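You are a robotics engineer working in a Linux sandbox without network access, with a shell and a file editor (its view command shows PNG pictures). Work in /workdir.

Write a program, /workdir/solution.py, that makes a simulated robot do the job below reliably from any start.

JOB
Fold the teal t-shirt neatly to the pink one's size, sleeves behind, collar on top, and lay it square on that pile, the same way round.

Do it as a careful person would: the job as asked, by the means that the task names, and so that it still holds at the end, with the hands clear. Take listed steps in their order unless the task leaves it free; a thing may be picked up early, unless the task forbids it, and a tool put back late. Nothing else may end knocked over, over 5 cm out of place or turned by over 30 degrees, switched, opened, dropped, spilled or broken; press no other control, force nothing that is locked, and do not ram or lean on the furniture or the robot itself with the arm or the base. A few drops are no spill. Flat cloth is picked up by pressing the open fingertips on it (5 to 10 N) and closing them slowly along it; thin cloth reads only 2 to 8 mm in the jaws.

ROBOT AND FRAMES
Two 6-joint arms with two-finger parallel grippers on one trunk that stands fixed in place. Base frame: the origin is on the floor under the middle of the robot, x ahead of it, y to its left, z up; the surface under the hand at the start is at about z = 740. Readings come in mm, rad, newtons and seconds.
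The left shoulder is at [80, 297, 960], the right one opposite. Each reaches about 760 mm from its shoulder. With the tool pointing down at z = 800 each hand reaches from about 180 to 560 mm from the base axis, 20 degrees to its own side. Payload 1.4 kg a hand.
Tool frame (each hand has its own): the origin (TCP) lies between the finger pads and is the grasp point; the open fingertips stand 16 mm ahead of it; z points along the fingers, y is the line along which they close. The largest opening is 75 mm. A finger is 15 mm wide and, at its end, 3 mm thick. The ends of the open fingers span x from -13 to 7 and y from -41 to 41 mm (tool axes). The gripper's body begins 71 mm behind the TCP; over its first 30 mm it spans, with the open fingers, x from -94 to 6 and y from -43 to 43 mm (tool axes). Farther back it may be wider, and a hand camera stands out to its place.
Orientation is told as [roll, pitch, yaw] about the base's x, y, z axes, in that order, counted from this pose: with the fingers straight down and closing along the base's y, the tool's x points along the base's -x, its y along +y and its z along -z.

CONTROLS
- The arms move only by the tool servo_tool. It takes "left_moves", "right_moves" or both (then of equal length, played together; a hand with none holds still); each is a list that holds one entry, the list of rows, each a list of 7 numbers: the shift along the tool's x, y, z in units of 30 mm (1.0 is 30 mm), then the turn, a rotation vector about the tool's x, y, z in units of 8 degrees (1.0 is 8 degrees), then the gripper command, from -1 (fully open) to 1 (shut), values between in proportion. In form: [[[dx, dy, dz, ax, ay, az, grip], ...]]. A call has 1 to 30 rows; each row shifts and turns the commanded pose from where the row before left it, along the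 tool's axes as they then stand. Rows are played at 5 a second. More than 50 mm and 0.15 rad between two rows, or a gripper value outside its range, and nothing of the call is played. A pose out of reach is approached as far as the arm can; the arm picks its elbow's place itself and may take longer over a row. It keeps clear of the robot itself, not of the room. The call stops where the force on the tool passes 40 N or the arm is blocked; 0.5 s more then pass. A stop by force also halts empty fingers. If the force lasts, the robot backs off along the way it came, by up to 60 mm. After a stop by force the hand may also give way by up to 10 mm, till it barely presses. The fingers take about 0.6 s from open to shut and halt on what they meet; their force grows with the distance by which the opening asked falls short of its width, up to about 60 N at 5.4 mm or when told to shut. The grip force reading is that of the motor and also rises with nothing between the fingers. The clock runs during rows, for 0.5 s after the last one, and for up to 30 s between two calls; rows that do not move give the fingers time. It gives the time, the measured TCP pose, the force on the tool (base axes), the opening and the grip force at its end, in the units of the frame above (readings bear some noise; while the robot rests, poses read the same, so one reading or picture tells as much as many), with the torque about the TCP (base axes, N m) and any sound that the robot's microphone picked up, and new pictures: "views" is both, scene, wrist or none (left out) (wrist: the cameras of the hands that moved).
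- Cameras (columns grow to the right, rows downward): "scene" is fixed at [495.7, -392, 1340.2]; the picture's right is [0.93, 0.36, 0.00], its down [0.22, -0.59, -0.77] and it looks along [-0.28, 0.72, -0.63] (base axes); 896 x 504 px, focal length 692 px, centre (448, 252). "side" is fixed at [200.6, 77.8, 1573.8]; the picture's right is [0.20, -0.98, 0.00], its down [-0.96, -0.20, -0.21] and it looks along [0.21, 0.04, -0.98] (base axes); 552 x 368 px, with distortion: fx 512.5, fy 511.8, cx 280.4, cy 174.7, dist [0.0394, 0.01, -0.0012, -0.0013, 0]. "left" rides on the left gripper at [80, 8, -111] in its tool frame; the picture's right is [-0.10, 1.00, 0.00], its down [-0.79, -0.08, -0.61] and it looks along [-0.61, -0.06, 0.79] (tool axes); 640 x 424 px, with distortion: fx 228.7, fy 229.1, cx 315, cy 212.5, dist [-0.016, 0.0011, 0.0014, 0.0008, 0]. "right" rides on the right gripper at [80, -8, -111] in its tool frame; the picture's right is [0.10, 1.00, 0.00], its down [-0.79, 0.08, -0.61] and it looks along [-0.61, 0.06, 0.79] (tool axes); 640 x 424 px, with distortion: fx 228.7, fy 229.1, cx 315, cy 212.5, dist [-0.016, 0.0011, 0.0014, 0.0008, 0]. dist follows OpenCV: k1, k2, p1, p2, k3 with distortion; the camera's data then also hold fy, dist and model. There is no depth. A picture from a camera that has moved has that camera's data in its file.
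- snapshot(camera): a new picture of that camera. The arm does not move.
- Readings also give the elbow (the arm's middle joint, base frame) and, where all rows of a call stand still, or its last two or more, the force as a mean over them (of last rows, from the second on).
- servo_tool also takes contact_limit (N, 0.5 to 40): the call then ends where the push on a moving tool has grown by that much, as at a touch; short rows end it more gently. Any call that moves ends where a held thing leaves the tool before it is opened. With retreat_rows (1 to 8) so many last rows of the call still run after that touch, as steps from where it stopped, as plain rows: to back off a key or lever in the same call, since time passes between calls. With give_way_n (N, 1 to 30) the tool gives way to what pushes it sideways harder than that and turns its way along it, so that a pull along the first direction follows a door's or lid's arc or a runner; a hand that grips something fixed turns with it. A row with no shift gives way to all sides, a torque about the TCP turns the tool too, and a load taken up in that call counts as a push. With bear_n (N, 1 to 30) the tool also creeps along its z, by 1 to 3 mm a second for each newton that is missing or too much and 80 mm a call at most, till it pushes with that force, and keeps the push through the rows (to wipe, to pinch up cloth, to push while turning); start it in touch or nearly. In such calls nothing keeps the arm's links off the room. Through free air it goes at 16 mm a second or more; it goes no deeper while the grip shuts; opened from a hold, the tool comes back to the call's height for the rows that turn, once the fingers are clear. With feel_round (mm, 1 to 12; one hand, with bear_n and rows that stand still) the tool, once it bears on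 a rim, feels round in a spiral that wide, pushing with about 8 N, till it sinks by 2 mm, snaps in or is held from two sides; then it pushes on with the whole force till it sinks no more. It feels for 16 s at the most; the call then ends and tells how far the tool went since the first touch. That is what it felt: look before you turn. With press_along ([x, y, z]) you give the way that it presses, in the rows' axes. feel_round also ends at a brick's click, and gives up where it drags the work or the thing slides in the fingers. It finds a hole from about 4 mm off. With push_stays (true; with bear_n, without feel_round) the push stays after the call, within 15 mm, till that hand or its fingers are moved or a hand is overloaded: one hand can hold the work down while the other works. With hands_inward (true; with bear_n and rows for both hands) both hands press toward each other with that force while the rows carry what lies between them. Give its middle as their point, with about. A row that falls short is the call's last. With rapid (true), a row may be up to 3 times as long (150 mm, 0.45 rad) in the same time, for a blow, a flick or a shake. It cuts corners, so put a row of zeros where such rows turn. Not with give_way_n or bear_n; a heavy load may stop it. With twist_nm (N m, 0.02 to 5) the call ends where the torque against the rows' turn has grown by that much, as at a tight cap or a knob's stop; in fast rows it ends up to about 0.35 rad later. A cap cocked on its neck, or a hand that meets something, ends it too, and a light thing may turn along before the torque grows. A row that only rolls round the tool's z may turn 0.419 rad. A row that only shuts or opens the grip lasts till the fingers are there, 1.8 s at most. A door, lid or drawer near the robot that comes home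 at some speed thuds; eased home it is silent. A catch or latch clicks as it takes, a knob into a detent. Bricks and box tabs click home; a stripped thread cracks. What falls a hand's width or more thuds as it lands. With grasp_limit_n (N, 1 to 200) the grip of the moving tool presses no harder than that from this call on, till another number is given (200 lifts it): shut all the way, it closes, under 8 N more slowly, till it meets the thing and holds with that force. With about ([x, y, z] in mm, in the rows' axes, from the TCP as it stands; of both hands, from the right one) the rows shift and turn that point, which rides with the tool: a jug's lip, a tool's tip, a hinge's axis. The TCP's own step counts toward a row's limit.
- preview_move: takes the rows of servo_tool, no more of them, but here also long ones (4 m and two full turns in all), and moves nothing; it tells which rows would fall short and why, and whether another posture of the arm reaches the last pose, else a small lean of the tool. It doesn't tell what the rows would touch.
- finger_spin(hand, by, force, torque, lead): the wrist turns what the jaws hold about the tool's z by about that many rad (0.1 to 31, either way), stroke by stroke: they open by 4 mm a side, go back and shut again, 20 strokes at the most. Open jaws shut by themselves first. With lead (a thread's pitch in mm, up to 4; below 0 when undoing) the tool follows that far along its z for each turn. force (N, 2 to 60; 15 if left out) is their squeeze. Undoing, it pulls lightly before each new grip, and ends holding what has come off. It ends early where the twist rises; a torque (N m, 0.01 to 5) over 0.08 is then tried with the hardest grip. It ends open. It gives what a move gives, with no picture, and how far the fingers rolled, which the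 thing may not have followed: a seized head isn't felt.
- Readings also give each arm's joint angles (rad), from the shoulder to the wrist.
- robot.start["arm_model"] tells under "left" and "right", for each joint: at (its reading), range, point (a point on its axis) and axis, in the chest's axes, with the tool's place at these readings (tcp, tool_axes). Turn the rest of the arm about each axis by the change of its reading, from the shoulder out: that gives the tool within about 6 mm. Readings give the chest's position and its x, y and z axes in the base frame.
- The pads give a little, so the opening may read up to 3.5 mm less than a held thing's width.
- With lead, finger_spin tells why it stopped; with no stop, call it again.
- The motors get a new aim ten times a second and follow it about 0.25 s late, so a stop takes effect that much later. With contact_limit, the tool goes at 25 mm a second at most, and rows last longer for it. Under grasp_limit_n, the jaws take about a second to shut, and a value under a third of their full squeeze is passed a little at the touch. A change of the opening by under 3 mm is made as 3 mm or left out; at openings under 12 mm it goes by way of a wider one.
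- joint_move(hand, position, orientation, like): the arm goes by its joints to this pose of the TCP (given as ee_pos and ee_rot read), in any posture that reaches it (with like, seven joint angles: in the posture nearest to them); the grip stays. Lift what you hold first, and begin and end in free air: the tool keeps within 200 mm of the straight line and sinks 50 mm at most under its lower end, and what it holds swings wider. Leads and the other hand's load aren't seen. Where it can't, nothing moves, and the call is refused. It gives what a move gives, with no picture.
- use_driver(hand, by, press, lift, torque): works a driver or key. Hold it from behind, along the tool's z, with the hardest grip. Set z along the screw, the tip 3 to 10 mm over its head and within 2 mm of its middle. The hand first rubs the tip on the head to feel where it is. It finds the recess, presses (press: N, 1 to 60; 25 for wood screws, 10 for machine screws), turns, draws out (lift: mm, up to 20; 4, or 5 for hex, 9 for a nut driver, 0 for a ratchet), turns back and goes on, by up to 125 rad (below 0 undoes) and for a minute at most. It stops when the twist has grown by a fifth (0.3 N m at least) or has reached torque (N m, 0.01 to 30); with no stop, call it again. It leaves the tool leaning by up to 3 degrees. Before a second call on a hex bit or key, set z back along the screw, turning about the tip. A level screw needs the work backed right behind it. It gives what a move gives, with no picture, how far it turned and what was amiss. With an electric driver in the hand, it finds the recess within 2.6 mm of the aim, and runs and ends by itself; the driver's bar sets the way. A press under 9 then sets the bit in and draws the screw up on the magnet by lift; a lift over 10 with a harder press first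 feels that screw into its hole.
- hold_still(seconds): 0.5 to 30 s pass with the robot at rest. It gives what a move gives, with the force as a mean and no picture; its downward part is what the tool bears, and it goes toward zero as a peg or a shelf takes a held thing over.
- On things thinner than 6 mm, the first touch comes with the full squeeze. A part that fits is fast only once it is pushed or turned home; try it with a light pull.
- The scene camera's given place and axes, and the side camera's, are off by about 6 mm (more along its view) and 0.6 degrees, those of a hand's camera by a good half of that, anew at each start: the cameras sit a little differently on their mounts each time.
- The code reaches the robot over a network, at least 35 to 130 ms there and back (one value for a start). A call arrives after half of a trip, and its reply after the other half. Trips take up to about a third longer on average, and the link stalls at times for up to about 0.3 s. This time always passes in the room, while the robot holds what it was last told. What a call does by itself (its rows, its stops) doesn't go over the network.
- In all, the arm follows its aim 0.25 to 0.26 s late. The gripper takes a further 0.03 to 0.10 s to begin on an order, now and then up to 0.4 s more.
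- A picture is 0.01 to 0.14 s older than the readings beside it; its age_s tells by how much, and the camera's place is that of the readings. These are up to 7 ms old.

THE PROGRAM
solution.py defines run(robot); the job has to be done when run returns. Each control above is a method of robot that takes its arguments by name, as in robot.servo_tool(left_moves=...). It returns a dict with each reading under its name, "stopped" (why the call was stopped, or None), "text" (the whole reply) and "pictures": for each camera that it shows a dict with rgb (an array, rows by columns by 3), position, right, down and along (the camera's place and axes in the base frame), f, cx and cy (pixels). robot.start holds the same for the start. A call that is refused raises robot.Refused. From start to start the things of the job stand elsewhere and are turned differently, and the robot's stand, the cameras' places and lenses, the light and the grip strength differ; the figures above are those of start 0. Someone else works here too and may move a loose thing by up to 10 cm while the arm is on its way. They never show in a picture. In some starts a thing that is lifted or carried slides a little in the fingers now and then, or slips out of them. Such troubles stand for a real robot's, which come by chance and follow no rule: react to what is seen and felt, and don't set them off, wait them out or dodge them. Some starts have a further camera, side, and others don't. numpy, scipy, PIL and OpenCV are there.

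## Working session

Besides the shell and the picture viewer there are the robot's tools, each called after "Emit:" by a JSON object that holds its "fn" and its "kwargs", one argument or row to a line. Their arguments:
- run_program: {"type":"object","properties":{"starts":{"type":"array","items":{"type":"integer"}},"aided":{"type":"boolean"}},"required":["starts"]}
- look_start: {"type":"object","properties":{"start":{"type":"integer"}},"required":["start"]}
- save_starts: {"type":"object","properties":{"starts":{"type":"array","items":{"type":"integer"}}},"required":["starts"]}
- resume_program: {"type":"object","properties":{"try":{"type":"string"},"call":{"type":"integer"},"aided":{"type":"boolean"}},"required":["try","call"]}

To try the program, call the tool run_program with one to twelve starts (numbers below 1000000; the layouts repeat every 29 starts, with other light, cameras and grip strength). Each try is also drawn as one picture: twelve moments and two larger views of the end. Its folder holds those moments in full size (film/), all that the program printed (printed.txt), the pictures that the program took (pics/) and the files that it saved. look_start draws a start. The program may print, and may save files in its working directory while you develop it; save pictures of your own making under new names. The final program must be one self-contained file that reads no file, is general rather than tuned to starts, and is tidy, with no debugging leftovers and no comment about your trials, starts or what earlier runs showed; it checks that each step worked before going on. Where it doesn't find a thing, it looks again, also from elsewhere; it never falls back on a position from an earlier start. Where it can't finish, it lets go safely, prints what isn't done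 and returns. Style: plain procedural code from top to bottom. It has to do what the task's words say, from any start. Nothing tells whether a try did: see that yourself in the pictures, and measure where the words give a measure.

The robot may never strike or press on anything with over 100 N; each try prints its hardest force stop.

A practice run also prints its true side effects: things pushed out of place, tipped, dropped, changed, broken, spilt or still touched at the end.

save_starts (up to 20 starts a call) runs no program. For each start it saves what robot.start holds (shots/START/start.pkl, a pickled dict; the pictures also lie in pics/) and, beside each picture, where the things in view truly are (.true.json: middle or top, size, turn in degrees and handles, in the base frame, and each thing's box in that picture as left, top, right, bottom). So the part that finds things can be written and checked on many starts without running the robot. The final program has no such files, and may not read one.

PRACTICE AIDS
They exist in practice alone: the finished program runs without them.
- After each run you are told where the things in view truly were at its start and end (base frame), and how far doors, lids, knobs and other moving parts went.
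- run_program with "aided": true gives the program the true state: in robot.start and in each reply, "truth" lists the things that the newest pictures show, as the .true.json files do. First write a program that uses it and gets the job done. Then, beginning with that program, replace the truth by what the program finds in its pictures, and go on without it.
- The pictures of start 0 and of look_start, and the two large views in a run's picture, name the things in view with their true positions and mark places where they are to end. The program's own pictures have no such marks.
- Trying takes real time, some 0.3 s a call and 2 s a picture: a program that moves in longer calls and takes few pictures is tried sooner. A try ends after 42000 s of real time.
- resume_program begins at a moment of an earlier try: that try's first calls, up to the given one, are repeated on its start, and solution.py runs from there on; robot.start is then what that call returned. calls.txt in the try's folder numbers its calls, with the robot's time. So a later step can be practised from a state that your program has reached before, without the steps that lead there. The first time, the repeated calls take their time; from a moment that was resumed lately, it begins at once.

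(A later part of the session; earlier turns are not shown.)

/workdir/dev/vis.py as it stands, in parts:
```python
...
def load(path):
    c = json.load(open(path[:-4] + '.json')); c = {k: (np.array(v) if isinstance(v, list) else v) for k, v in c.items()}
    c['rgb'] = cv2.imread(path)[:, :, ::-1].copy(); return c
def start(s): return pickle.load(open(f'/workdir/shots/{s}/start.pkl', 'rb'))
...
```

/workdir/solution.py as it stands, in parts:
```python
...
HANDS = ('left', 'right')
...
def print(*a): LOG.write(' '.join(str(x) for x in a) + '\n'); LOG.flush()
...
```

View /tmp/m1.png

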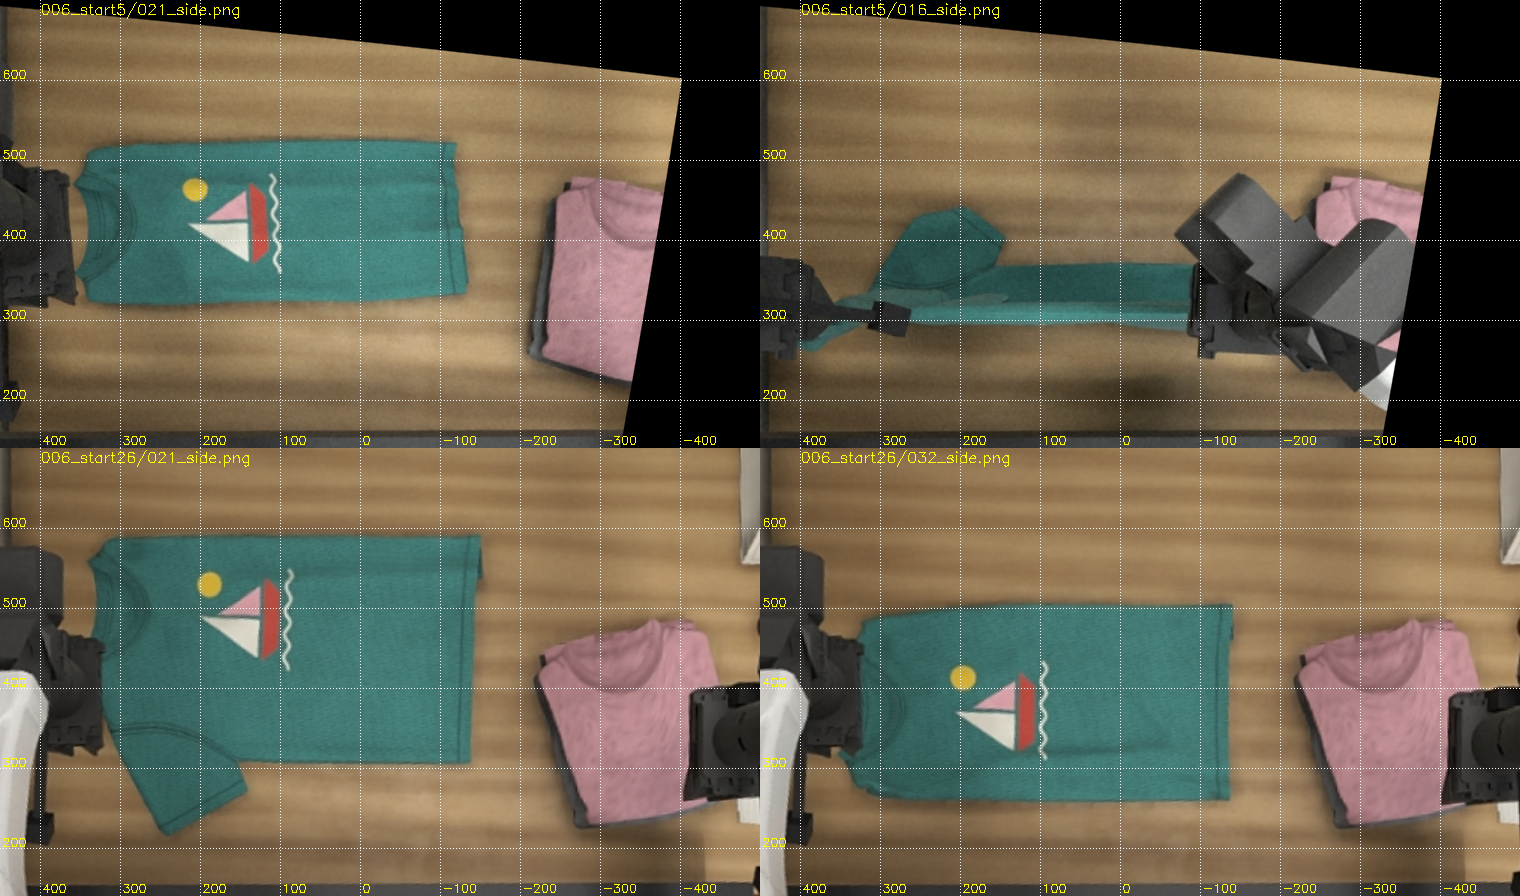

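```bash
mkdir -p /workdir/src; cd /workdir/src; cat > a_head.py <<'E'
import cv2
import numpy as np
from scipy.optimize import least_squares
from scipy.spatial.transform import Rotation as Rot, Slerp

LEFT, RIGHT = HANDS = ('left', 'right')
SIDE = {LEFT: 1.0, RIGHT: -1.0}
DOWN = np.diag([-1.0, 1.0, -1.0])       # tool axes with the fingers straight down
TIP = 16.0                              # fingertips ahead of the TCP
TABLE = 740.0
E
cat > b_kin.py <<'E'


# ---------------------------------------------------------------- arm geometry

def heading(degrees):
    return np.array([np.cos(np.radians(degrees)), np.sin(np.radians(degrees))])


def tool_axes(yaw, tilt):
    """Tool turned by yaw about the vertical, its fingers pointing ahead by tilt, both tips level."""
    return Rot.from_euler('ZY', [yaw, -tilt], degrees=True).as_matrix() @ DOWN


def room(hand, tip, axes):
    """How far (about in rad) each of these tool axes, with the fingertips at tip, is from the arm's limits."""
    x, z = axes[:, :, 0], axes[:, :, 2]
    wrist = tip - (166 + TIP) * z - 44 * x - [60, 300 * SIDE[hand], 960]
    turn = np.arctan2(wrist[:, 1], wrist[:, 0])
    out = np.c_[np.cos(turn), np.sin(turn), 0 * turn]
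    sideways = np.arcsin(np.clip(np.cross(out, z)[:, 2], -1, 1))
    pitch = np.arctan2((z * out).sum(1), z[:, 2]) % (2 * np.pi)
    ahead = (wrist * out).sum(1) - 20 - 74 * np.sin(pitch)
    up = wrist[:, 2] - 74 * np.cos(pitch)
    stretch = (ahead ** 2 + up ** 2 - 264 ** 2 - 252.3 ** 2) / (2 * 264 * 252.3)
    bend = np.arccos(np.clip(stretch, -1, 1))
    shoulder = np.arctan2(ahead, up) - np.arctan2(252.3 * np.sin(bend), 264 + 252.3 * np.cos(bend))
    nod = pitch - shoulder - bend - 0.24
    front = np.cos(pitch)[:, None] * out - np.sin(pitch)[:, None] * [0, 0, 1]
    roll = np.arctan2((np.cross(front, x) * z).sum(1), (front * x).sum(1))
    joints = [3 * (0.97 - stretch), 2.76 - bend, 1.5 - abs(nod), 1.45 - abs(sideways), 2.0 - abs(roll)]
    bulk = np.array([[80, 0, -127], [-75, 20, -101], [-75, -20, -101], [-10, 25, -101], [-10, -25, -101]])
    points = tip + np.einsum('nij,kj->nki', axes, bulk)
    stand = np.maximum(points[..., 0] - 182, points[..., 2] - 865) - [8, 31, 31, 23, 23]
    return np.min(joints + [stand.min(1) / 100], axis=0)


def posture(hand, tip, yaw, tilt, before):
    """Tool axes within reach that are nearest to yaw and tilt: leaned along the arm and turned as little as may be."""
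    wanted = tool_axes(yaw, tilt)
    if room(hand, tip, wanted[None])[0] > 0.03:
        return wanted
    lean, turn = (a.ravel() for a in np.meshgrid(np.arange(-20, 96, 2.0), np.arange(-60, 61, 5.0)))
    along = np.arctan2(tip[1] - 300 * SIDE[hand], tip[0] - 60)
    axes = (Rot.from_rotvec(np.outer(np.radians(lean), [np.sin(along), -np.cos(along), 0]))
            * Rot.from_rotvec(np.outer(np.radians(turn), [0, 0, 1]))).as_matrix() @ wanted
    jump = np.degrees(np.arccos(np.clip((np.einsum('nij,ij->n', axes, before) - 1) / 2, -1, 1)))
    cost = lean ** 2 + 2 * turn ** 2 + jump ** 2 + 1e6 * np.maximum(0.03 - room(hand, tip, axes), 0)
    return axes[cost.argmin()]


def tip_pose(rig, hand):
    """Where the fingertips are read to be, and the tool's axes."""
    axes = Rot.from_euler('xyz', rig['now'][hand + '_ee_rot']).as_matrix() @ DOWN
    return np.array(rig['now'][hand + '_ee_pos']) + TIP * axes[:, 2], axes


def grip_value(opening):
    return float(np.clip(1 - opening / 37.5, -1, 1))


def plan(rig, keys, speed):
    """Poses, row by row, through keys; each key maps the hands that move to (x, y, z, yaw, tilt) of their tips."""
    hands = list(keys[0])
    tips = {h: [tip_pose(rig, h)[0]] for h in hands}
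    axes = {h: [tip_pose(rig, h)[1]] for h in hands}
    last = {h: np.r_[tips[h][0], rig['aim'][h][3:]] for h in hands}
    for key in keys:
        change = {h: np.array(key[h], float) - last[h] for h in hands}
        steps = int(max(np.abs(change[h] * [1, 1, 1, 2, 2]).max() for h in hands) / 35) + 1
        for h in hands:
            for share in np.arange(1, steps + 1) / steps:
                aim = last[h] + share * change[h]
                tips[h].append(aim[:3])
                axes[h].append(posture(h, aim[:3], aim[3], aim[4], axes[h][-1]))
            last[h] = np.array(key[h], float)
    turns = {h: Rot.from_matrix(axes[h]) for h in hands}
    effort = np.max([np.linalg.norm(np.diff(tips[h], axis=0), axis=1) / (speed / 5) for h in hands]
                    + [(turns[h][:-1].inv() * turns[h][1:]).magnitude() / 0.13 for h in hands], axis=0)
    clock = np.r_[0, np.cumsum(effort + 1e-6)]
    pace = np.r_[0, 0.5, np.ones(int(clock[-1])), 0.5]
    times = np.minimum(np.cumsum(pace) / pace.sum(), 1) * clock[-1]
    rig['aim'].update(last)
    return {h: (np.array([np.interp(times, clock, c) for c in np.transpose(tips[h])]).T,
                Slerp(clock, turns[h])(times).as_matrix()) for h in hands}


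def rows_along(tips, axes, opening):
    shifts = np.einsum('nij,ni->nj', axes[:-1], np.diff(tips - TIP * axes[:, :, 2], axis=0)) / 30
    turns = Rot.from_matrix(axes[:-1].transpose(0, 2, 1) @ axes[1:]).as_rotvec(degrees=True) / 8
    return np.c_[shifts, turns, np.full(len(shifts), grip_value(opening))].tolist()
E
cat > ../dev/x_lib.py <<'E'
import os, time, pickle, json
np.set_printoptions(precision=1, suppress=True, linewidth=200)
LOG = open('log.txt', 'w'); T0 = time.time()
def log(*a): LOG.write(' '.join(str(x) for x in a) + '\n'); LOG.flush()
def start_number():
    return int(os.environ.get('DRY') or os.getcwd().split('start')[-1])
def servo(rig, tag, rows, **kw):
    r = rig['now'] = rig['robot'].servo_tool(**{h + '_moves': [rows[h]] for h in rows}, **kw); rig['n'] += 1
    for h in rows:
        log('%3d %-9s t=%.1f %s' % (rig['n'], tag, r['clock'], h[0]), tip_pose(rig, h)[0], np.degrees(r[h + '_ee_rot']).round(), 'F', np.array(r[h + '_ft_force']).round(), 'w', r[h + '_grip_width'], r[h + '_grasp_force'], r['stopped'] or '')
    for l in r['text'].split('\n'):
        if 'reach' in l or 'sound' in l or 'left the' in l: log('   !!', l[:200])
    return r
def glide(rig, tag, keys, speed=200, hold=0, views=None):
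    path = plan(rig, keys, speed); rows = {h: rows_along(*path[h], rig['opening'][h]) for h in path}
    if 'check' in rig: rig['check'](rig, tag, path)
    for h in rows: rows[h] += [[0.0] * 6 + [rows[h][-1][6]]] * hold
    n = len(rows[list(rows)[0]])
    for i in range(0, n, 30):
        servo(rig, tag, {h: rows[h][i:i + 30] for h in rows}, **({'views': views} if views and i + 30 >= n else {}))
    err = {h[0]: (tip_pose(rig, h)[0] - keys[-1][h][:3]).round().tolist() for h in rows}
    if max(abs(x) for e in err.values() for x in e) > 6: log('      err', err)
def snap(rig, *cams):
    for c in cams: rig['robot'].snapshot(camera=c); rig['n'] += 1
def true_teal(rig):
    for t in rig['now'].get('truth', []):
        if 'teal' in t['name']:
            log('   TRUE', np.array(t['own_corners']).astype(int).tolist(), t['neck'], t['top_z'], 'wall %.0f' % (time.time() - T0)); return np.array(t['own_corners'])[:, :2], np.array(t['neck'])[:2]
def carried(src, dst, p):
    src, dst = np.array(src, float), np.array(dst, float); z = lambda a: a[..., 0] + 1j * a[..., 1]
    a, b = z(src), z(dst); r = np.sum((b - b.mean()) * np.conj(a - a.mean())); r /= abs(r)
    q = (z(np.array(p, float)) - a.mean()) * r + b.mean(); return np.array([q.real, q.imag]), np.degrees(np.angle(r))
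def begin(robot):
    rig = dict(robot=robot, now=robot.start, opening={h: 75.0 for h in HANDS}, aim={h: np.zeros(5) for h in HANDS}, n=0)
    if hasattr(robot, 'check'): rig['check'] = robot.check
    T = {t['name']: t for t in robot.start['truth']}; t = T['teal t-shirt']; oc = np.array(t['own_corners'])[:, :2]
    o = (oc[0] + oc[1]) / 2; u = np.array(t['neck'][:2]) - o; pk = T['folded pink t-shirt']
    return rig, o, np.degrees(np.arctan2(u[1], u[0])), np.array(pk['centre'][:2]), pk['yaw'] + 90
def close_on(rig, tag, spots, opening, force=6, step=5.5):
    tilts = [s[3] for s in spots.values()]
    for group in ([list(spots)] if max(tilts) - min(tilts) < 8 else [[h] for h in spots]):
        a = np.radians(np.mean([spots[h][3] for h in group])); along = [float(np.sin(a)), 0, float(np.cos(a))]
        servo(rig, tag + ' press', {h: [[0, 0, 0, 0, 0, 0, grip_value(opening)]] * 8 for h in group}, bear_n=force, press_along=along)
        ws = np.r_[np.arange(opening - step, 7, -step), 0, 0, 0]
        servo(rig, tag + ' shut', {h: [[0.002 * (-1) ** i, 0, 0, 0, 0, 0, grip_value(w)] for i, w in enumerate(ws)] for h in group}, bear_n=force, press_along=along)
    for h in spots: rig['opening'][h] = 0
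def pinch(rig, tag, spots, opening=42.0, force=6, z=TABLE, views=None):
    for k in range(3):
        for h in spots: rig['opening'][h] = opening
        key = lambda up: {h: (s[0], s[1], z + up, s[2], s[3]) for h, s in spots.items()}
        glide(rig, tag + ' over', ([key(70)] if k == 0 else []) + [key(30)], speed=220)
        glide(rig, tag + ' down', [key(16)], speed=100, views=views)
        close_on(rig, tag, spots, opening, force)
        spots = {h: s for h, s in spots.items() if rig['now'][h + '_grip_width'] < 1}; opening += 8
        if not spots: return
E
cat > ../dev/e5.py <<'E'
def frame(c, phi):
    u = heading(phi); v = heading(phi + 90)
    return lambda a, b: np.array(c, float) + a * u + b * v
VAR = {
 5:  dict(phi=90, c=(385, 125), L=(-40, 30), R=(30, 27), half=85),
 26: dict(phi=75, c=(405, 135), L=(-38, 28), R=(5, 28), half=85),
 19: dict(phi=75, c=(405, 135), L=(-38, 28), R=(5, 28), half=85),
 21: dict(phi=80, c=(395, 130), L=(-60, 28), R=(50, 26), half=85),
 25: dict(phi=80, c=(410, 140), L=(-40, 28), R=(15, 30), half=88),
 12: dict(phi=80, c=(395, 130), L=(-40, 28), R=(10, 28), half=75),
 8:  dict(phi=80, c=(400, 135), L=(-40, 28), R=(12, 28), half=92),
}
def pipeline(rig, o, yaw, pile, pyaw, V):
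    shirt = frame(o, yaw); phi = V['phi']
    n0 = shirt(35, -107); n0 = shirt(max(35, 35 + 222 - n0[0]), -107); u0 = (n0 - o) @ heading(yaw)
    glide(rig, 'pre', [{LEFT: (420, 260, 930, 0, 10), RIGHT: (270, -30, 900, 5, 0)}], speed=240)
    pinch(rig, 'A1', {RIGHT: (*n0, yaw + 5, -12)})
    glide(rig, 'A1 pull', [{RIGHT: (n0[0], n0[1] - 10, TABLE + 70, 5, -10)}, {RIGHT: (240, -100, TABLE + 180, 30, 0)}], speed=125, views='both')
    oc, neck = true_teal(rig); f0, a = carried([(387, -274), (484, 0)], [oc[2], neck], (445, -110))
    tilt = next((t for t in range(0, 40) if room(LEFT, np.r_[f0, TABLE], tool_axes(a - 10, t)[None])[0] > 0.08), 40)
    pinch(rig, 'A2', {LEFT: (*f0, a - 10, tilt)}, views='wrist')
    span = (445 - u0) / 2 + 3; mid = (445 + u0) / 2 - 242
    def key(c, ang, z):
        d = span * heading(ang)
        return {LEFT: (*(c + d), TABLE + z, ang - 10, 15), RIGHT: (*(c - d), TABLE + z, ang, 0)}
    strip = frame(V['c'], phi); lay = lambda v, z: key(strip(mid, v), phi, z)
    n1 = tip_pose(rig, RIGHT)[0][:2]; c = (n1 + f0) / 2; a0 = np.degrees(np.arctan2(*(f0 - n1)[::-1]))
    glide(rig, 'A lift', [{LEFT: (*f0, TABLE + 70, a - 10, tilt), RIGHT: rig['aim'][RIGHT]}, key(c + [20, 15], a0 + 5, 200), key((c + strip(mid, -60)) / 2 + [10, 0], (a0 + phi) / 2, 310), lay(-60, 395)], speed=125)
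    glide(rig, 'A top', [lay(-60, 388)], speed=100, hold=2, views='both'); true_teal(rig)
    glide(rig, 'A lay1', [lay(-52, 365), lay(30, 292), lay(118, 220)], speed=110, views='both'); snap(rig, 'side'); true_teal(rig)
    glide(rig, 'A lay2', [lay(95, 198), lay(-18, 95), lay(-85, 30), lay(-100, 13)], speed=110); true_teal(rig)
    let_go(rig, 'A', -heading(phi + 90))
    glide(rig, 'park', [{LEFT: (330, 330, 980, 0, 0), RIGHT: (300, -330, 950, 0, 0)}], speed=240, views='both'); snap(rig, 'side')
    oc, neck = true_teal(rig); hem = (oc[0] + oc[1]) / 2; a = np.degrees(np.arctan2(*(neck - hem)[::-1])); strip = frame(neck, a)
    gl, gr = strip(-246, V['half']), strip(-246, -V['half'])
    glide(rig, 'pre', [{LEFT: (gl[0], gl[1] + 60, 880, *V['L']), RIGHT: (gr[0] - 20, gr[1] - 120, 880, *V['R'])}], speed=240)
    pinch(rig, 'C', {LEFT: (*gl, *V['L']), RIGHT: (*gr, *V['R'])}, z=TABLE + 6, views='both')
    c = (gl + gr) / 2; half = V['half'] + 2
    def key(c, ang, z):
        d = half * heading(ang + 90); s = np.clip((a - ang) / a, 0, 1)
        return {LEFT: (*(c + d), z, (1 - s) * V['L'][0] + s * (ang - 85), V['L'][1]), RIGHT: (*(c - d), z, (1 - s) * V['R'][0] + s * (ang + V.get('Rend', -60 if V['R'][0] < 40 else -30)), (1 - s) * V['R'][1])}
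    H = 781 + 262; top = frame(pile, pyaw); lay = lambda u, z: key(top(u, 0), pyaw, z)
    glide(rig, 'C lift', [key(c, a, TABLE + 60), key(c + [0, -25], a - 6, TABLE + 170), key(c + [0, -60], a - 25, H - 20)], speed=125, views='both'); snap(rig, 'side'); true_teal(rig)
    m = np.array([420., -60])
    glide(rig, 'C over', [key(m, pyaw + 20, H + 5), key((m + top(125, 0)) / 2, pyaw, H + 5), lay(125, H)], speed=125, hold=2, views='both'); snap(rig, 'side'); true_teal(rig)
    glide(rig, 'C lay', [lay(118, H - 20), lay(40, H - 97), lay(-30, H - 165)], speed=110, views='both'); snap(rig, 'side')
    glide(rig, 'C lay', [lay(-92, 781 + 40), lay(-110, 781 + 20)], speed=100, views='both'); true_teal(rig)
    let_go(rig, 'C', -heading(pyaw) * 0.6)
    glide(rig, 'end', [{LEFT: (330, 60, 950, -60, 0), RIGHT: (pile[0] + 70, pile[1], 930, 0, 0)}], speed=240, views='both'); true_teal(rig)
    glide(rig, 'end', [{LEFT: (380, -100, 830, 100 - 180, 10), RIGHT: (260, -480, 980, 0, 0)}], speed=240, views='both')
    glide(rig, 'end', [{LEFT: (330, 200, 950, 0, 0), RIGHT: (220, -520, 980, 0, 0)}], speed=240, views='both'); snap(rig, 'side')
def let_go(rig, tag, away, opening=22.0):
    for h in HANDS: rig['opening'][h] = opening
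    servo(rig, tag + ' open', {h: [[0, 0, 0, 0, 0, 0, grip_value(opening)]] * 2 for h in HANDS})
    at = {h: tip_pose(rig, h)[0] for h in HANDS}
    glide(rig, tag + ' off', [{h: (*(at[h] + [*(away * d), z]), *rig['aim'][h][3:]) for h in HANDS} for d, z in ((20, 12), (25, 70))], speed=125)
def survey(rig, o, yaw, rng):
    shirt = frame(o, yaw)
    for i in range(16):
        k = {}
        for h in HANDS:
            while True:
                p = np.array([rng.uniform(260, 560), rng.uniform(190, 300) if h == LEFT else rng.uniform(-160, -30), rng.uniform(790, 1000)]); y = rng.uniform(-100, 100); t = rng.uniform(-5, 35)
                R = tool_axes(y, t); look = R @ [-0.61, 0, 0.79]; cam = p + R @ [80, 0, -127]
                hit = cam + look * (TABLE - cam[2]) / min(look[2], -0.2)
                if room(h, p, R[None])[0] > 0.1 and np.linalg.norm(hit[:2] - shirt(260, 0)) < 280: break
            k[h] = (*p, y, t)
        glide(rig, 'view', [k], speed=240, views='wrist', hold=1)
def trials(rig, o, yaw, rng):
    shirt = frame(o, yaw); out = []
    for i, (u, v) in enumerate([(330, 120), (230, 160), (120, 110), (300, 140), (200, 110), (110, 150)]):
        op = float(rng.choice([26, 34, 42, 50])); force = int(rng.choice([5, 8])); step = float(rng.choice([4, 8])); tilt = float(rng.choice([0, 25]))
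        spots = {h: (*shirt(u, SIDE[h] * v), -SIDE[h] * rng.choice([0, 80]) if u < 300 else -SIDE[h] * 10, tilt if u < 300 else 27) for h in HANDS}
        for h in HANDS: rig['opening'][h] = op
        key = lambda up: {h: (s[0], s[1], TABLE + up, s[2], s[3]) for h, s in spots.items()}
        glide(rig, 'over', [key(70), key(16)], speed=220, views='wrist')
        close_on(rig, 'T', spots, op, force, step)
        glide(rig, 'lift', [key(45)], speed=150, views='wrist')
        log('TRIAL', op, force, step, [(s[2], s[3], rig['now'][h + '_grip_width'], rig['now'][h + '_grasp_force']) for h, s in spots.items()])
        for h in HANDS: rig['opening'][h] = 40
        glide(rig, 'drop', [key(60)], speed=100)
def run(robot):
    rig, o, yaw, pile, pyaw = begin(robot); s = start_number(); rng = np.random.default_rng(s)
    if s in VAR: pipeline(rig, o, yaw, pile, pyaw, VAR[s])
    else: survey(rig, o, yaw, rng); trials(rig, o, yaw, rng)
E
cat > ../dev/dry2.py <<'E'
"""Kinematic dry run: row limits, reach, rough clearance."""
import sys, os, pickle, json, numpy as np
from scipy.spatial.transform import Rotation as Rot
os.environ['DRY']=sys.argv[1]
ns={}; exec(open('/workdir/solution.py').read(), ns)
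k={}
for f in ('base','kin','clear'): exec(open(f'/workdir/dev/{f}.py').read(),k)
class Fake:
    Refused=RuntimeError
    def __init__(s,n):
        s.start=pickle.load(open(f'/workdir/shots/{n}/start.pkl','rb')); s.start['truth']=json.load(open(f'/workdir/shots/{n}/pics/000_right.true.json'))['things']; s.r=dict(s.start); s.r['text']=''
        s.t=[t for t in s.start['truth'] if 'teal' in t['name']][0]
    def snapshot(s,camera): return s.r
    def check(s,rig,tag,path):
        n=len(list(path.values())[0][0]); P={h:[(t-16*R[:,2],R) for t,R in zip(*path[h])] if h in path else [k['pose'](s.r,h)]*n for h in ('left','right')}
        g=[k['arm_gap'](a,b) for a,b in zip(P['left'],P['right'])]; m={h[0]:round(min(k['margin'](h,*x) for x in P[h]),2) for h in path}; b={h[0]:round(min(k['body_gap'](h,*x) for x in P[h])) for h in path}
        w=max(k['wall_y']('left',*x) for x in P['left']); lean={h[0]:round(np.degrees(np.arccos(-P[h][-1][1][2,2]))) for h in path}
        bad=min(g)<15 or min(m.values())<-0.01 or min(b.values())<0 or w>410
        if bad or len(sys.argv)>2: print('%-8s rows %d gap %.0f@%d'%(tag,n,min(g),np.argmin(g)),'margin',{a:float(x) for a,x in m.items()},'body',b,'wall %.0f'%w,'lean',lean,'<<<' if bad else '')
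        if tag=='A1 pull': s.t.update(own_corners=[[0,0,0],[0,0,0],[535,-200,742],[0,0,0]],neck=[595,72,742])
        if tag=='park':
            V=ns['VAR'][int(sys.argv[1])]; f=ns['frame'](V['c'],V['phi']); s.t.update(own_corners=[[*f(-242,30),0],[*f(-242,-30),0],[0,0,0],[0,0,0]],neck=[*f(242,0),0])
    def servo_tool(s,**kw):
        r=dict(s.r)
        for h in('left','right'):
            if h+'_moves' not in kw: continue
            rows=np.array(kw[h+'_moves'][0]); assert len(rows)<=30
            p,R=k['pose'](r,h)
            for row in rows:
                assert np.linalg.norm(row[:3])*30<=50 and np.linalg.norm(row[3:6])*np.radians(8)<=0.15, row
                p=p+R@row[:3]*30; R=R@Rot.from_rotvec(row[3:6]*np.radians(8)).as_matrix()
            if 'bear_n' in kw: p[2]=742-16*R[2,2]
            r[h+'_ee_pos']=p.tolist(); r[h+'_ee_rot']=Rot.from_matrix(R@k['R0']).as_euler('xyz').tolist(); r[h+'_grip_width']=max(2.5,(1-row[6])*37.5)
        r['clock']+=len(rows)*0.2+0.6; s.r=r; return r
f=Fake(int(sys.argv[1])%29); ns['run'](f); print(sys.argv[1],'time %.0f'%f.r['clock'])
E
cd /workdir; cat src/a_head.py src/b_kin.py dev/x_lib.py dev/e5.py > solution.py; cd /tmp; time python3 /workdir/dev/dry2.py 26 v; for s in 5 19 21 25 12 8; do python3 /workdir/dev/dry2.py $s; done
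```

```text
/workdir/dev/dry2.py:17: RuntimeWarning: invalid value encountered in arccos
  w=max(k['wall_y']('left',*x) for x in P['left']); lean={h[0]:round(np.degrees(np.arccos(-P[h][-1][1][2,2]))) for h in path}
Traceback (most recent call last):
  File "/workdir/dev/dry2.py", line 35, in <module>
    f=Fake(int(sys.argv[1])%29); ns['run'](f); print(sys.argv[1],'time %.0f'%f.r['clock'])
                                 ~~~~~~~~~^^^
  File "<string>", line 239, in run
  File "<string>", line 171, in pipeline
  File "<string>", line 116, in glide
  File "/workdir/dev/dry2.py", line 17, in check
    w=max(k['wall_y']('left',*x) for x in P['left']); lean={h[0]:round(np.degrees(np.arccos(-P[h][-1][1][2,2]))) for h in path}
                                                                 ~~~~~^^^^^^^^^^^^^^^^^^^^^^^^^^^^^^^^^^^^^^^^^^
ValueError: cannot convert float NaN to integer

real	0m0.566s
user	0m0.541s
sys	0m0.070s
/workdir/dev/dry2.py:17: RuntimeWarning: invalid value encountered in arccos
  w=max(k['wall_y']('left',*x) for x in P['left']); lean={h[0]:round(np.degrees(np.arccos(-P[h][-1][1][2,2]))) for h in path}
Traceback (most recent call last):
  File "/workdir/dev/dry2.py", line 35, in <module>
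    f=Fake(int(sys.argv[1])%29); ns['run'](f); print(sys.argv[1],'time %.0f'%f.r['clock'])
                                 ~~~~~~~~~^^^
  File "<string>", line 239, in run
  File "<string>", line 171, in pipeline
  File "<string>", line 116, in glide
  File "/workdir/dev/dry2.py", line 17, in check
    w=max(k['wall_y']('left',*x) for x in P['left']); lean={h[0]:round(np.degrees(np.arccos(-P[h][-1][1][2,2]))) for h in path}
                                                                 ~~~~~^^^^^^^^^^^^^^^^^^^^^^^^^^^^^^^^^^^^^^^^^^
ValueError: cannot convert float NaN to integer
/workdir/dev/dry2.py:17: RuntimeWarning: invalid value encountered in arccos
  w=max(k['wall_y']('left',*x) for x in P['left']); lean={h[0]:round(np.degrees(np.arccos(-P[h][-1][1][2,2]))) for h in path}
Traceback (most recent call last):
  File "/workdir/dev/dry2.py", line 35, in <module>
    f=Fake(int(sys.argv[1])%29); ns['run'](f); print(sys.argv[1],'time %.0f'%f.r['clock'])
                                 ~~~~~~~~~^^^
  File "<string>", line 239, in run
  File "<string>", line 171, in pipeline
  File "<string>", line 116, in glide
  File "/workdir/dev/dry2.py", line 17, in check
    w=max(k['wall_y']('left',*x) for x in P['left']); lean={h[0]:round(np.degrees(np.arccos(-P[h][-1][1][2,2]))) for h in path}
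                                                                 ~~~~~^^^^^^^^^^^^^^^^^^^^^^^^^^^^^^^^^^^^^^^^^^
ValueError: cannot convert float NaN to integer
/workdir/dev/dry2.py:17: RuntimeWarning: invalid value encountered in arccos
  w=max(k['wall_y']('left',*x) for x in P['left']); lean={h[0]:round(np.degrees(np.arccos(-P[h][-1][1][2,2]))) for h in path}
Traceback (most recent call last):
  File "/workdir/dev/dry2.py", line 35, in <module>
    f=Fake(int(sys.argv[1])%29); ns['run'](f); print(sys.argv[1],'time %.0f'%f.r['clock'])
                                 ~~~~~~~~~^^^
  File "<string>", line 239, in run
  File "<string>", line 171, in pipeline
  File "<string>", line 116, in glide
  File "/workdir/dev/dry2.py", line 17, in check
    w=max(k['wall_y']('left',*x) for x in P['left']); lean={h[0]:round(np.degrees(np.arccos(-P[h][-1][1][2,2]))) for h in path}
                                                                 ~~~~~^^^^^^^^^^^^^^^^^^^^^^^^^^^^^^^^^^^^^^^^^^
ValueError: cannot convert float NaN to integer
/workdir/dev/dry2.py:17: RuntimeWarning: invalid value encountered in arccos
  w=max(k['wall_y']('left',*x) for x in P['left']); lean={h[0]:round(np.degrees(np.arccos(-P[h][-1][1][2,2]))) for h in path}
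Traceback (most recent call last):
  File "/workdir/dev/dry2.py", line 35, in <module>
    f=Fake(int(sys.argv[1])%29); ns['run'](f); print(sys.argv[1],'time %.0f'%f.r['clock'])
                                 ~~~~~~~~~^^^
  File "<string>", line 239, in run
  File "<string>", line 171, in pipeline
  File "<string>", line 116, in glide
  File "/workdir/dev/dry2.py", line 17, in check
    w=max(k['wall_y']('left',*x) for x in P['left']); lean={h[0]:round(np.degrees(np.arccos(-P[h][-1][1][2,2]))) for h in path}
                                                                 ~~~~~^^^^^^^^^^^^^^^^^^^^^^^^^^^^^^^^^^^^^^^^^^
ValueError: cannot convert float NaN to integer
/workdir/dev/dry2.py:17: RuntimeWarning: invalid value encountered in arccos
  w=max(k['wall_y']('left',*x) for x in P['left']); lean={h[0]:round(np.degrees(np.arccos(-P[h][-1][1][2,2]))) for h in path}
Traceback (most recent call last):
  File "/workdir/dev/dry2.py", line 35, in <module>
    f=Fake(int(sys.argv[1])%29); ns['run'](f); print(sys.argv[1],'time %.0f'%f.r['clock'])
                                 ~~~~~~~~~^^^
  File "<string>", line 239, in run
  File "<string>", line 171, in pipeline
  File "<string>", line 116, in glide
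  File "/workdir/dev/dry2.py", line 17, in check
    w=max(k['wall_y']('left',*x) for x in P['left']); lean={h[0]:round(np.degrees(np.arccos(-P[h][-1][1][2,2]))) for h in path}
                                                                 ~~~~~^^^^^^^^^^^^^^^^^^^^^^^^^^^^^^^^^^^^^^^^^^
ValueError: cannot convert float NaN to integer
/workdir/dev/dry2.py:17: RuntimeWarning: invalid value encountered in arccos
  w=max(k['wall_y']('left',*x) for x in P['left']); lean={h[0]:round(np.degrees(np.arccos(-P[h][-1][1][2,2]))) for h in path}
Traceback (most recent call last):
  File "/workdir/dev/dry2.py", line 35, in <module>
    f=Fake(int(sys.argv[1])%29); ns['run'](f); print(sys.argv[1],'time %.0f'%f.r['clock'])
                                 ~~~~~~~~~^^^
  File "<string>", line 239, in run
  File "<string>", line 171, in pipeline
  File "<string>", line 116, in glide
  File "/workdir/dev/dry2.py", line 17, in check
    w=max(k['wall_y']('left',*x) for x in P['left']); lean={h[0]:round(np.degrees(np.arccos(-P[h][-1][1][2,2]))) for h in path}
                                                                 ~~~~~^^^^^^^^^^^^^^^^^^^^^^^^^^^^^^^^^^^^^^^^^^
ValueError: cannot convert float NaN to integer
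```

```bash
cd /tmp; sed -i 's/np.arccos(-P\[h\]\[-1\]\[1\]\[2,2\])/np.arccos(np.clip(-P[h][-1][1][2,2],-1,1))/' /workdir/dev/dry2.py; time python3 /workdir/dev/dry2.py 26 v 2>&1 | tail -30; for s in 5 19 21 25 12 8; do python3 /workdir/dev/dry2.py $s 2>&1 | tail -8; done
```

```text
pre      rows 5 gap 154@0 margin {'l': 0.07, 'r': 0.25} body {'l': 99, 'r': 72} wall 338 lean {'l': 10, 'r': 0} 
A1 over  rows 6 gap 155@3 margin {'r': 0.35} body {'r': 14} wall 338 lean {'r': 12} 
A1 down  rows 3 gap 172@0 margin {'r': 0.66} body {'r': 14} wall 338 lean {'r': 12} 
A1 pull  rows 11 gap 169@3 margin {'r': 0.35} body {'r': 12} wall 338 lean {'r': 0} 
A2 over  rows 11 gap 29@9 margin {'l': 0.05} body {'l': 99} wall 338 lean {'l': 32} 
A2 down  rows 3 gap 37@0 margin {'l': 0.05} body {'l': 99} wall 178 lean {'l': 32} 
A lift   rows 27 gap 28@3 margin {'l': 0.04, 'r': 0.03} body {'l': 99, 'r': 62} wall 389 lean {'l': 37, 'r': 32} 
A top    rows 3 gap 241@0 margin {'l': 0.05, 'r': 0.04} body {'l': 99, 'r': 99} wall 389 lean {'l': 35, 'r': 32} 
A lay1   rows 14 gap 178@13 margin {'l': 0.05, 'r': 0.03} body {'l': 99, 'r': 94} wall 437 lean {'l': 15, 'r': 0} <<<
A lay2   rows 16 gap 178@0 margin {'l': 0.34, 'r': 0.14} body {'l': 99, 'r': 88} wall 437 lean {'l': 15, 'r': 0} <<<
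A off    rows 6 gap 198@0 margin {'l': 0.17, 'r': 0.29} body {'l': 99, 'r': 99} wall 381 lean {'l': 15, 'r': 0} 
park     rows 13 gap 200@0 margin {'l': 0.11, 'r': 0.24} body {'l': 99, 'r': 99} wall 388 lean {'l': 0, 'r': 0} 
pre      rows 10 gap 166@9 margin {'l': 0.11, 'r': 0.24} body {'l': 86, 'r': 99} wall 382 lean {'l': 28, 'r': 28} 
C over   rows 7 gap 29@5 margin {'l': 0.45, 'r': 0.14} body {'l': 37, 'r': 99} wall 352 lean {'l': 28, 'r': 30} 
C down   rows 3 gap 29@0 margin {'l': 0.44, 'r': 0.04} body {'l': 37, 'r': 99} wall 297 lean {'l': 28, 'r': 28} 
C lift   rows 15 gap 30@0 margin {'l': 0.42, 'r': 0.06} body {'l': 36, 'r': 99} wall 352 lean {'l': 28, 'r': 31} 
C over   rows 19 gap 79@3 margin {'l': 0.05, 'r': 0.03} body {'l': 99, 'r': 99} wall 352 lean {'l': 60, 'r': 23} 
C lay    rows 13 gap 82@12 margin {'l': 0.06, 'r': 0.04} body {'l': 97, 'r': 99} wall 185 lean {'l': 34, 'r': 5} 
C lay    rows 8 gap 69@7 margin {'l': 0.06, 'r': 0.56} body {'l': 10, 'r': 51} wall 113 lean {'l': 30, 'r': 5} 
C off    rows 6 gap 47@3 margin {'l': 0.06, 'r': 0.64} body {'l': 4, 'r': 49} wall 98 lean {'l': 32, 'r': 5} 
end      rows 10 gap 48@0 margin {'l': 0.08, 'r': 0.15} body {'l': 8, 'r': 50} wall 241 lean {'l': 0, 'r': 0} 
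end      rows 7 gap 228@0 margin {'l': 0.1, 'r': 0.11} body {'l': 99, 'r': 99} wall 241 lean {'l': 10, 'r': 0} 
end      rows 13 gap 259@0 margin {'l': 0.1, 'r': 0.11} body {'l': 99, 'r': 99} wall 323 lean {'l': 0, 'r': 0} 
26 time 72
C off    rows 6 gap 69@2 margin {'l': 0.61, 'r': 0.48} body {'l': 22, 'r': -9} wall 137 lean {'l': 30, 'r': 0} <<<
end      rows 12 gap 69@0 margin {'l': 0.1, 'r': 0.2} body {'l': 24, 'r': -1} wall 241 lean {'l': 0, 'r': 0} <<<
5 time 73
A lay1   rows 14 gap 178@13 margin {'l': 0.05, 'r': 0.03} body {'l': 99, 'r': 94} wall 437 lean {'l': 15, 'r': 0} <<<
A lay2   rows 16 gap 178@0 margin {'l': 0.34, 'r': 0.14} body {'l': 99, 'r': 88} wall 437 lean {'l': 15, 'r': 0} <<<
C off    rows 6 gap 65@2 margin {'l': 0.82, 'r': 0.37} body {'l': 18, 'r': -13} wall 164 lean {'l': 28, 'r': 0} <<<
end      rows 12 gap 65@0 margin {'l': 0.1, 'r': 0.21} body {'l': 20, 'r': -3} wall 241 lean {'l': 0, 'r': 0} <<<
19 time 72
A lay1   rows 14 gap 183@13 margin {'l': 0.05, 'r': 0.04} body {'l': 99, 'r': 97} wall 426 lean {'l': 15, 'r': 0} <<<
A lay2   rows 16 gap 183@0 margin {'l': 0.32, 'r': 0.16} body {'l': 99, 'r': 92} wall 426 lean {'l': 15, 'r': 0} <<<
21 time 72
A lay1   rows 14 gap 183@13 margin {'l': 0.05, 'r': 0.03} body {'l': 99, 'r': 99} wall 436 lean {'l': 15, 'r': 0} <<<
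A lay2   rows 16 gap 183@0 margin {'l': 0.33, 'r': 0.14} body {'l': 99, 'r': 99} wall 436 lean {'l': 15, 'r': 0} <<<
25 time 73
A lay2   rows 16 gap 183@0 margin {'l': 0.32, 'r': 0.16} body {'l': 99, 'r': 92} wall 426 lean {'l': 15, 'r': 0} <<<
C over   rows 7 gap 11@5 margin {'l': 0.48, 'r': 0.22} body {'l': 38, 'r': 99} wall 351 lean {'l': 28, 'r': 28} <<<
C down   rows 3 gap 11@2 margin {'l': 0.46, 'r': 0.26} body {'l': 38, 'r': 99} wall 291 lean {'l': 28, 'r': 28} <<<
C lift   rows 15 gap 11@0 margin {'l': 0.45, 'r': 0.04} body {'l': 37, 'r': 99} wall 350 lean {'l': 28, 'r': 30} <<<
C lay    rows 8 gap 43@7 margin {'l': 0.39, 'r': 0.4} body {'l': -12, 'r': -11} wall 133 lean {'l': 26, 'r': 0} <<<
C off    rows 6 gap 43@0 margin {'l': 0.73, 'r': 0.4} body {'l': -26, 'r': -25} wall 139 lean {'l': 28, 'r': 0} <<<
end      rows 11 gap 46@0 margin {'l': 0.1, 'r': 0.25} body {'l': -10, 'r': -8} wall 241 lean {'l': 0, 'r': 0} <<<
12 time 72
A lay1   rows 14 gap 183@13 margin {'l': 0.04, 'r': 0.04} body {'l': 99, 'r': 99} wall 431 lean {'l': 15, 'r': 0} <<<
A lay2   rows 16 gap 183@0 margin {'l': 0.32, 'r': 0.15} body {'l': 99, 'r': 96} wall 431 lean {'l': 15, 'r': 0} <<<
8 time 73
real	0m0.938s
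user	0m1.097s
sys	0m0.036s
```

```bash
cd /workdir; python3 - <<'E'
s=open('src/b_kin.py').read()
old=s[s.index("    lean, turn = (a.ravel()"):s.index("    return axes[cost.argmin()]")]
new='''    lean, sway, turn = (a.ravel() for a in np.meshgrid(np.arange(-20, 96, 3.0), np.arange(-24, 25, 6.0), np.arange(-48, 49, 8.0)))
    x, y = (tip[:2] - [60, 300 * SIDE[hand]]) / np.hypot(tip[0] - 60, tip[1] - 300 * SIDE[hand])
    axes = (Rot.from_rotvec(np.outer(lean, [y, -x, 0]) + np.outer(sway, [x, y, 0]), degrees=True)
            * Rot.from_rotvec(np.outer(turn, [0, 0, 1]), degrees=True)).as_matrix() @ wanted
    jump = np.degrees(np.arccos(np.clip((np.einsum('nij,ij->n', axes, before) - 1) / 2, -1, 1)))
    cost = lean ** 2 + 2 * sway ** 2 + 2 * turn ** 2 + jump ** 2 + 1e6 * np.maximum(0.03 - room(hand, tip, axes), 0)
'''
open('src/b_kin.py','w').write(s.replace(old,new))
s=open('dev/e5.py').read()
s=s.replace("ang - 10, 15)","ang - 10, 27)").replace("-heading(pyaw) * 0.6","-heading(pyaw) * 0.3")
open('dev/e5.py','w').write(s)
E
cat src/a_head.py src/b_kin.py dev/x_lib.py dev/e5.py > solution.py; cd /tmp; time python3 /workdir/dev/dry2.py 26 2>&1 | tail; for s in 5 19 21 25 12 8 0 3; do python3 /workdir/dev/dry2.py $s 2>&1 | tail -8; done
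```

```text
A lay1   rows 14 gap 174@13 margin {'l': 0.08, 'r': 0.03} body {'l': 99, 'r': 94} wall 414 lean {'l': 27, 'r': 0} <<<
A lay2   rows 16 gap 174@0 margin {'l': 0.46, 'r': 0.14} body {'l': 99, 'r': 88} wall 414 lean {'l': 27, 'r': 0} <<<
26 time 72
C off    rows 5 gap 69@2 margin {'l': 0.58, 'r': 0.49} body {'l': 29, 'r': -2} wall 135 lean {'l': 30, 'r': 0} <<<
5 time 73
A lay1   rows 14 gap 174@13 margin {'l': 0.08, 'r': 0.03} body {'l': 99, 'r': 94} wall 414 lean {'l': 27, 'r': 0} <<<
A lay2   rows 16 gap 174@0 margin {'l': 0.46, 'r': 0.14} body {'l': 99, 'r': 88} wall 414 lean {'l': 27, 'r': 0} <<<
C off    rows 5 gap 65@1 margin {'l': 0.81, 'r': 0.38} body {'l': 25, 'r': -6} wall 162 lean {'l': 28, 'r': 0} <<<
19 time 72
21 time 72
A lay1   rows 14 gap 178@13 margin {'l': 0.07, 'r': 0.06} body {'l': 99, 'r': 99} wall 412 lean {'l': 27, 'r': 0} <<<
A lay2   rows 16 gap 178@0 margin {'l': 0.41, 'r': 0.14} body {'l': 99, 'r': 99} wall 412 lean {'l': 27, 'r': 0} <<<
25 time 73
C over   rows 7 gap 11@5 margin {'l': 0.48, 'r': 0.22} body {'l': 38, 'r': 99} wall 351 lean {'l': 28, 'r': 28} <<<
C down   rows 3 gap 11@2 margin {'l': 0.46, 'r': 0.26} body {'l': 38, 'r': 99} wall 291 lean {'l': 28, 'r': 28} <<<
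C lift   rows 15 gap 11@0 margin {'l': 0.45, 'r': 0.11} body {'l': 37, 'r': 99} wall 350 lean {'l': 28, 'r': 31} <<<
C lay    rows 8 gap 43@7 margin {'l': 0.39, 'r': 0.4} body {'l': -12, 'r': -11} wall 133 lean {'l': 26, 'r': 0} <<<
C off    rows 5 gap 43@0 margin {'l': 0.71, 'r': 0.4} body {'l': -19, 'r': -18} wall 139 lean {'l': 28, 'r': 0} <<<
end      rows 11 gap 46@0 margin {'l': 0.1, 'r': 0.25} body {'l': -7, 'r': -5} wall 241 lean {'l': 0, 'r': 0} <<<
12 time 71
8 time 73
view     rows 21 gap 287@1 margin {'l': 0.51, 'r': 0.6} body {'l': 99, 'r': 99} wall 444 lean {'l': 30, 'r': 24} <<<
view     rows 13 gap 306@12 margin {'l': 0.37, 'r': 0.18} body {'l': 99, 'r': 99} wall 444 lean {'l': 18, 'r': 19} <<<
0 time 119
lift     rows 4 gap 212@3 margin {'l': 0.37, 'r': 0.91} body {'l': 99, 'r': 99} wall 491 lean {'l': 25, 'r': 25} <<<
drop     rows 3 gap 212@1 margin {'l': 0.37, 'r': 0.87} body {'l': 99, 'r': 99} wall 491 lean {'l': 25, 'r': 25} <<<
over     rows 15 gap 52@13 margin {'l': 0.37, 'r': 0.34} body {'l': 42, 'r': 91} wall 491 lean {'l': 0, 'r': 0} <<<
over     rows 14 gap 17@13 margin {'l': 0.74, 'r': 0.07} body {'l': 99, 'r': 99} wall 414 lean {'l': 0, 'r': 4} <<<
over     rows 7 gap 25@0 margin {'l': 0.32, 'r': 0.26} body {'l': 60, 'r': 75} wall 475 lean {'l': 25, 'r': 25} <<<
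lift     rows 4 gap 207@3 margin {'l': 0.32, 'r': 1.02} body {'l': 60, 'r': 75} wall 475 lean {'l': 25, 'r': 25} <<<
drop     rows 3 gap 207@0 margin {'l': 0.32, 'r': 1.06} body {'l': 61, 'r': 77} wall 475 lean {'l': 25, 'r': 25} <<<
3 time 97
real	0m1.272s
user	0m1.427s
sys	0m0.045s
```

```bash
cd /workdir; python3 - <<'E'
s=open('dev/e5.py').read()
s=s.replace("-SIDE[h] * rng.choice([0, 80]) if u < 300 else -SIDE[h] * 10","rng.choice([0, 80]) if u < 300 else -SIDE[h] * 10")
s=s.replace("[(330, 120), (230, 160), (120, 110), (300, 140), (200, 110), (110, 150)]","[(310, 120), (230, 155), (130, 125), (300, 150), (190, 125), (120, 155)]")
s=s.replace("rng.uniform(190, 300) if h == LEFT","rng.uniform(190, 290) if h == LEFT")
s=s.replace("R=(10, 28), half=75","R=(20, 28), half=78")
open('dev/e5.py','w').write(s)
E
cat src/a_head.py src/b_kin.py dev/x_lib.py dev/e5.py > solution.py; cd /tmp; for s in 18 13 15 28 3; do python3 /workdir/dev/dry2.py $s 2>&1 | cut -c1-120 | tail -7; done
```

```text
view     rows 14 gap 143@0 margin {'l': 0.62, 'r': 0.48} body {'l': 88, 'r': 99} wall 414 lean {'l': 24, 'r': 16} <<<
view     rows 5 gap 228@4 margin {'l': 0.85, 'r': 0.47} body {'l': 99, 'r': 99} wall 414 lean {'l': 22, 'r': 3} <<<
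18 time 107
over     rows 14 gap 124@12 margin {'l': 0.58, 'r': 0.12} body {'l': 99, 'r': 80} wall 413 lean {'l': 0, 'r': 0} <<<
13 time 102
view     rows 16 gap 184@5 margin {'l': 0.24, 'r': 0.18} body {'l': 99, 'r': 96} wall 413 lean {'l': 18, 'r': 26} <<<
over     rows 16 gap 125@14 margin {'l': 0.7, 'r': 0.18} body {'l': 99, 'r': 99} wall 438 lean {'l': 0, 'r': 0} <<<
lift     rows 4 gap 125@3 margin {'l': 0.78, 'r': 0.26} body {'l': 99, 'r': 99} wall 438 lean {'l': 0, 'r': 0} <<<
drop     rows 3 gap 125@0 margin {'l': 0.73, 'r': 0.22} body {'l': 99, 'r': 99} wall 438 lean {'l': 0, 'r': 0} <<<
over     rows 14 gap 123@12 margin {'l': 0.6, 'r': 0.22} body {'l': 78, 'r': 41} wall 438 lean {'l': 0, 'r': 0} <<<
over     rows 14 gap 123@0 margin {'l': 0.7, 'r': 0.3} body {'l': 32, 'r': 32} wall 413 lean {'l': 0, 'r': 0} <<<
15 time 111
28 time 107
3 time 98
```

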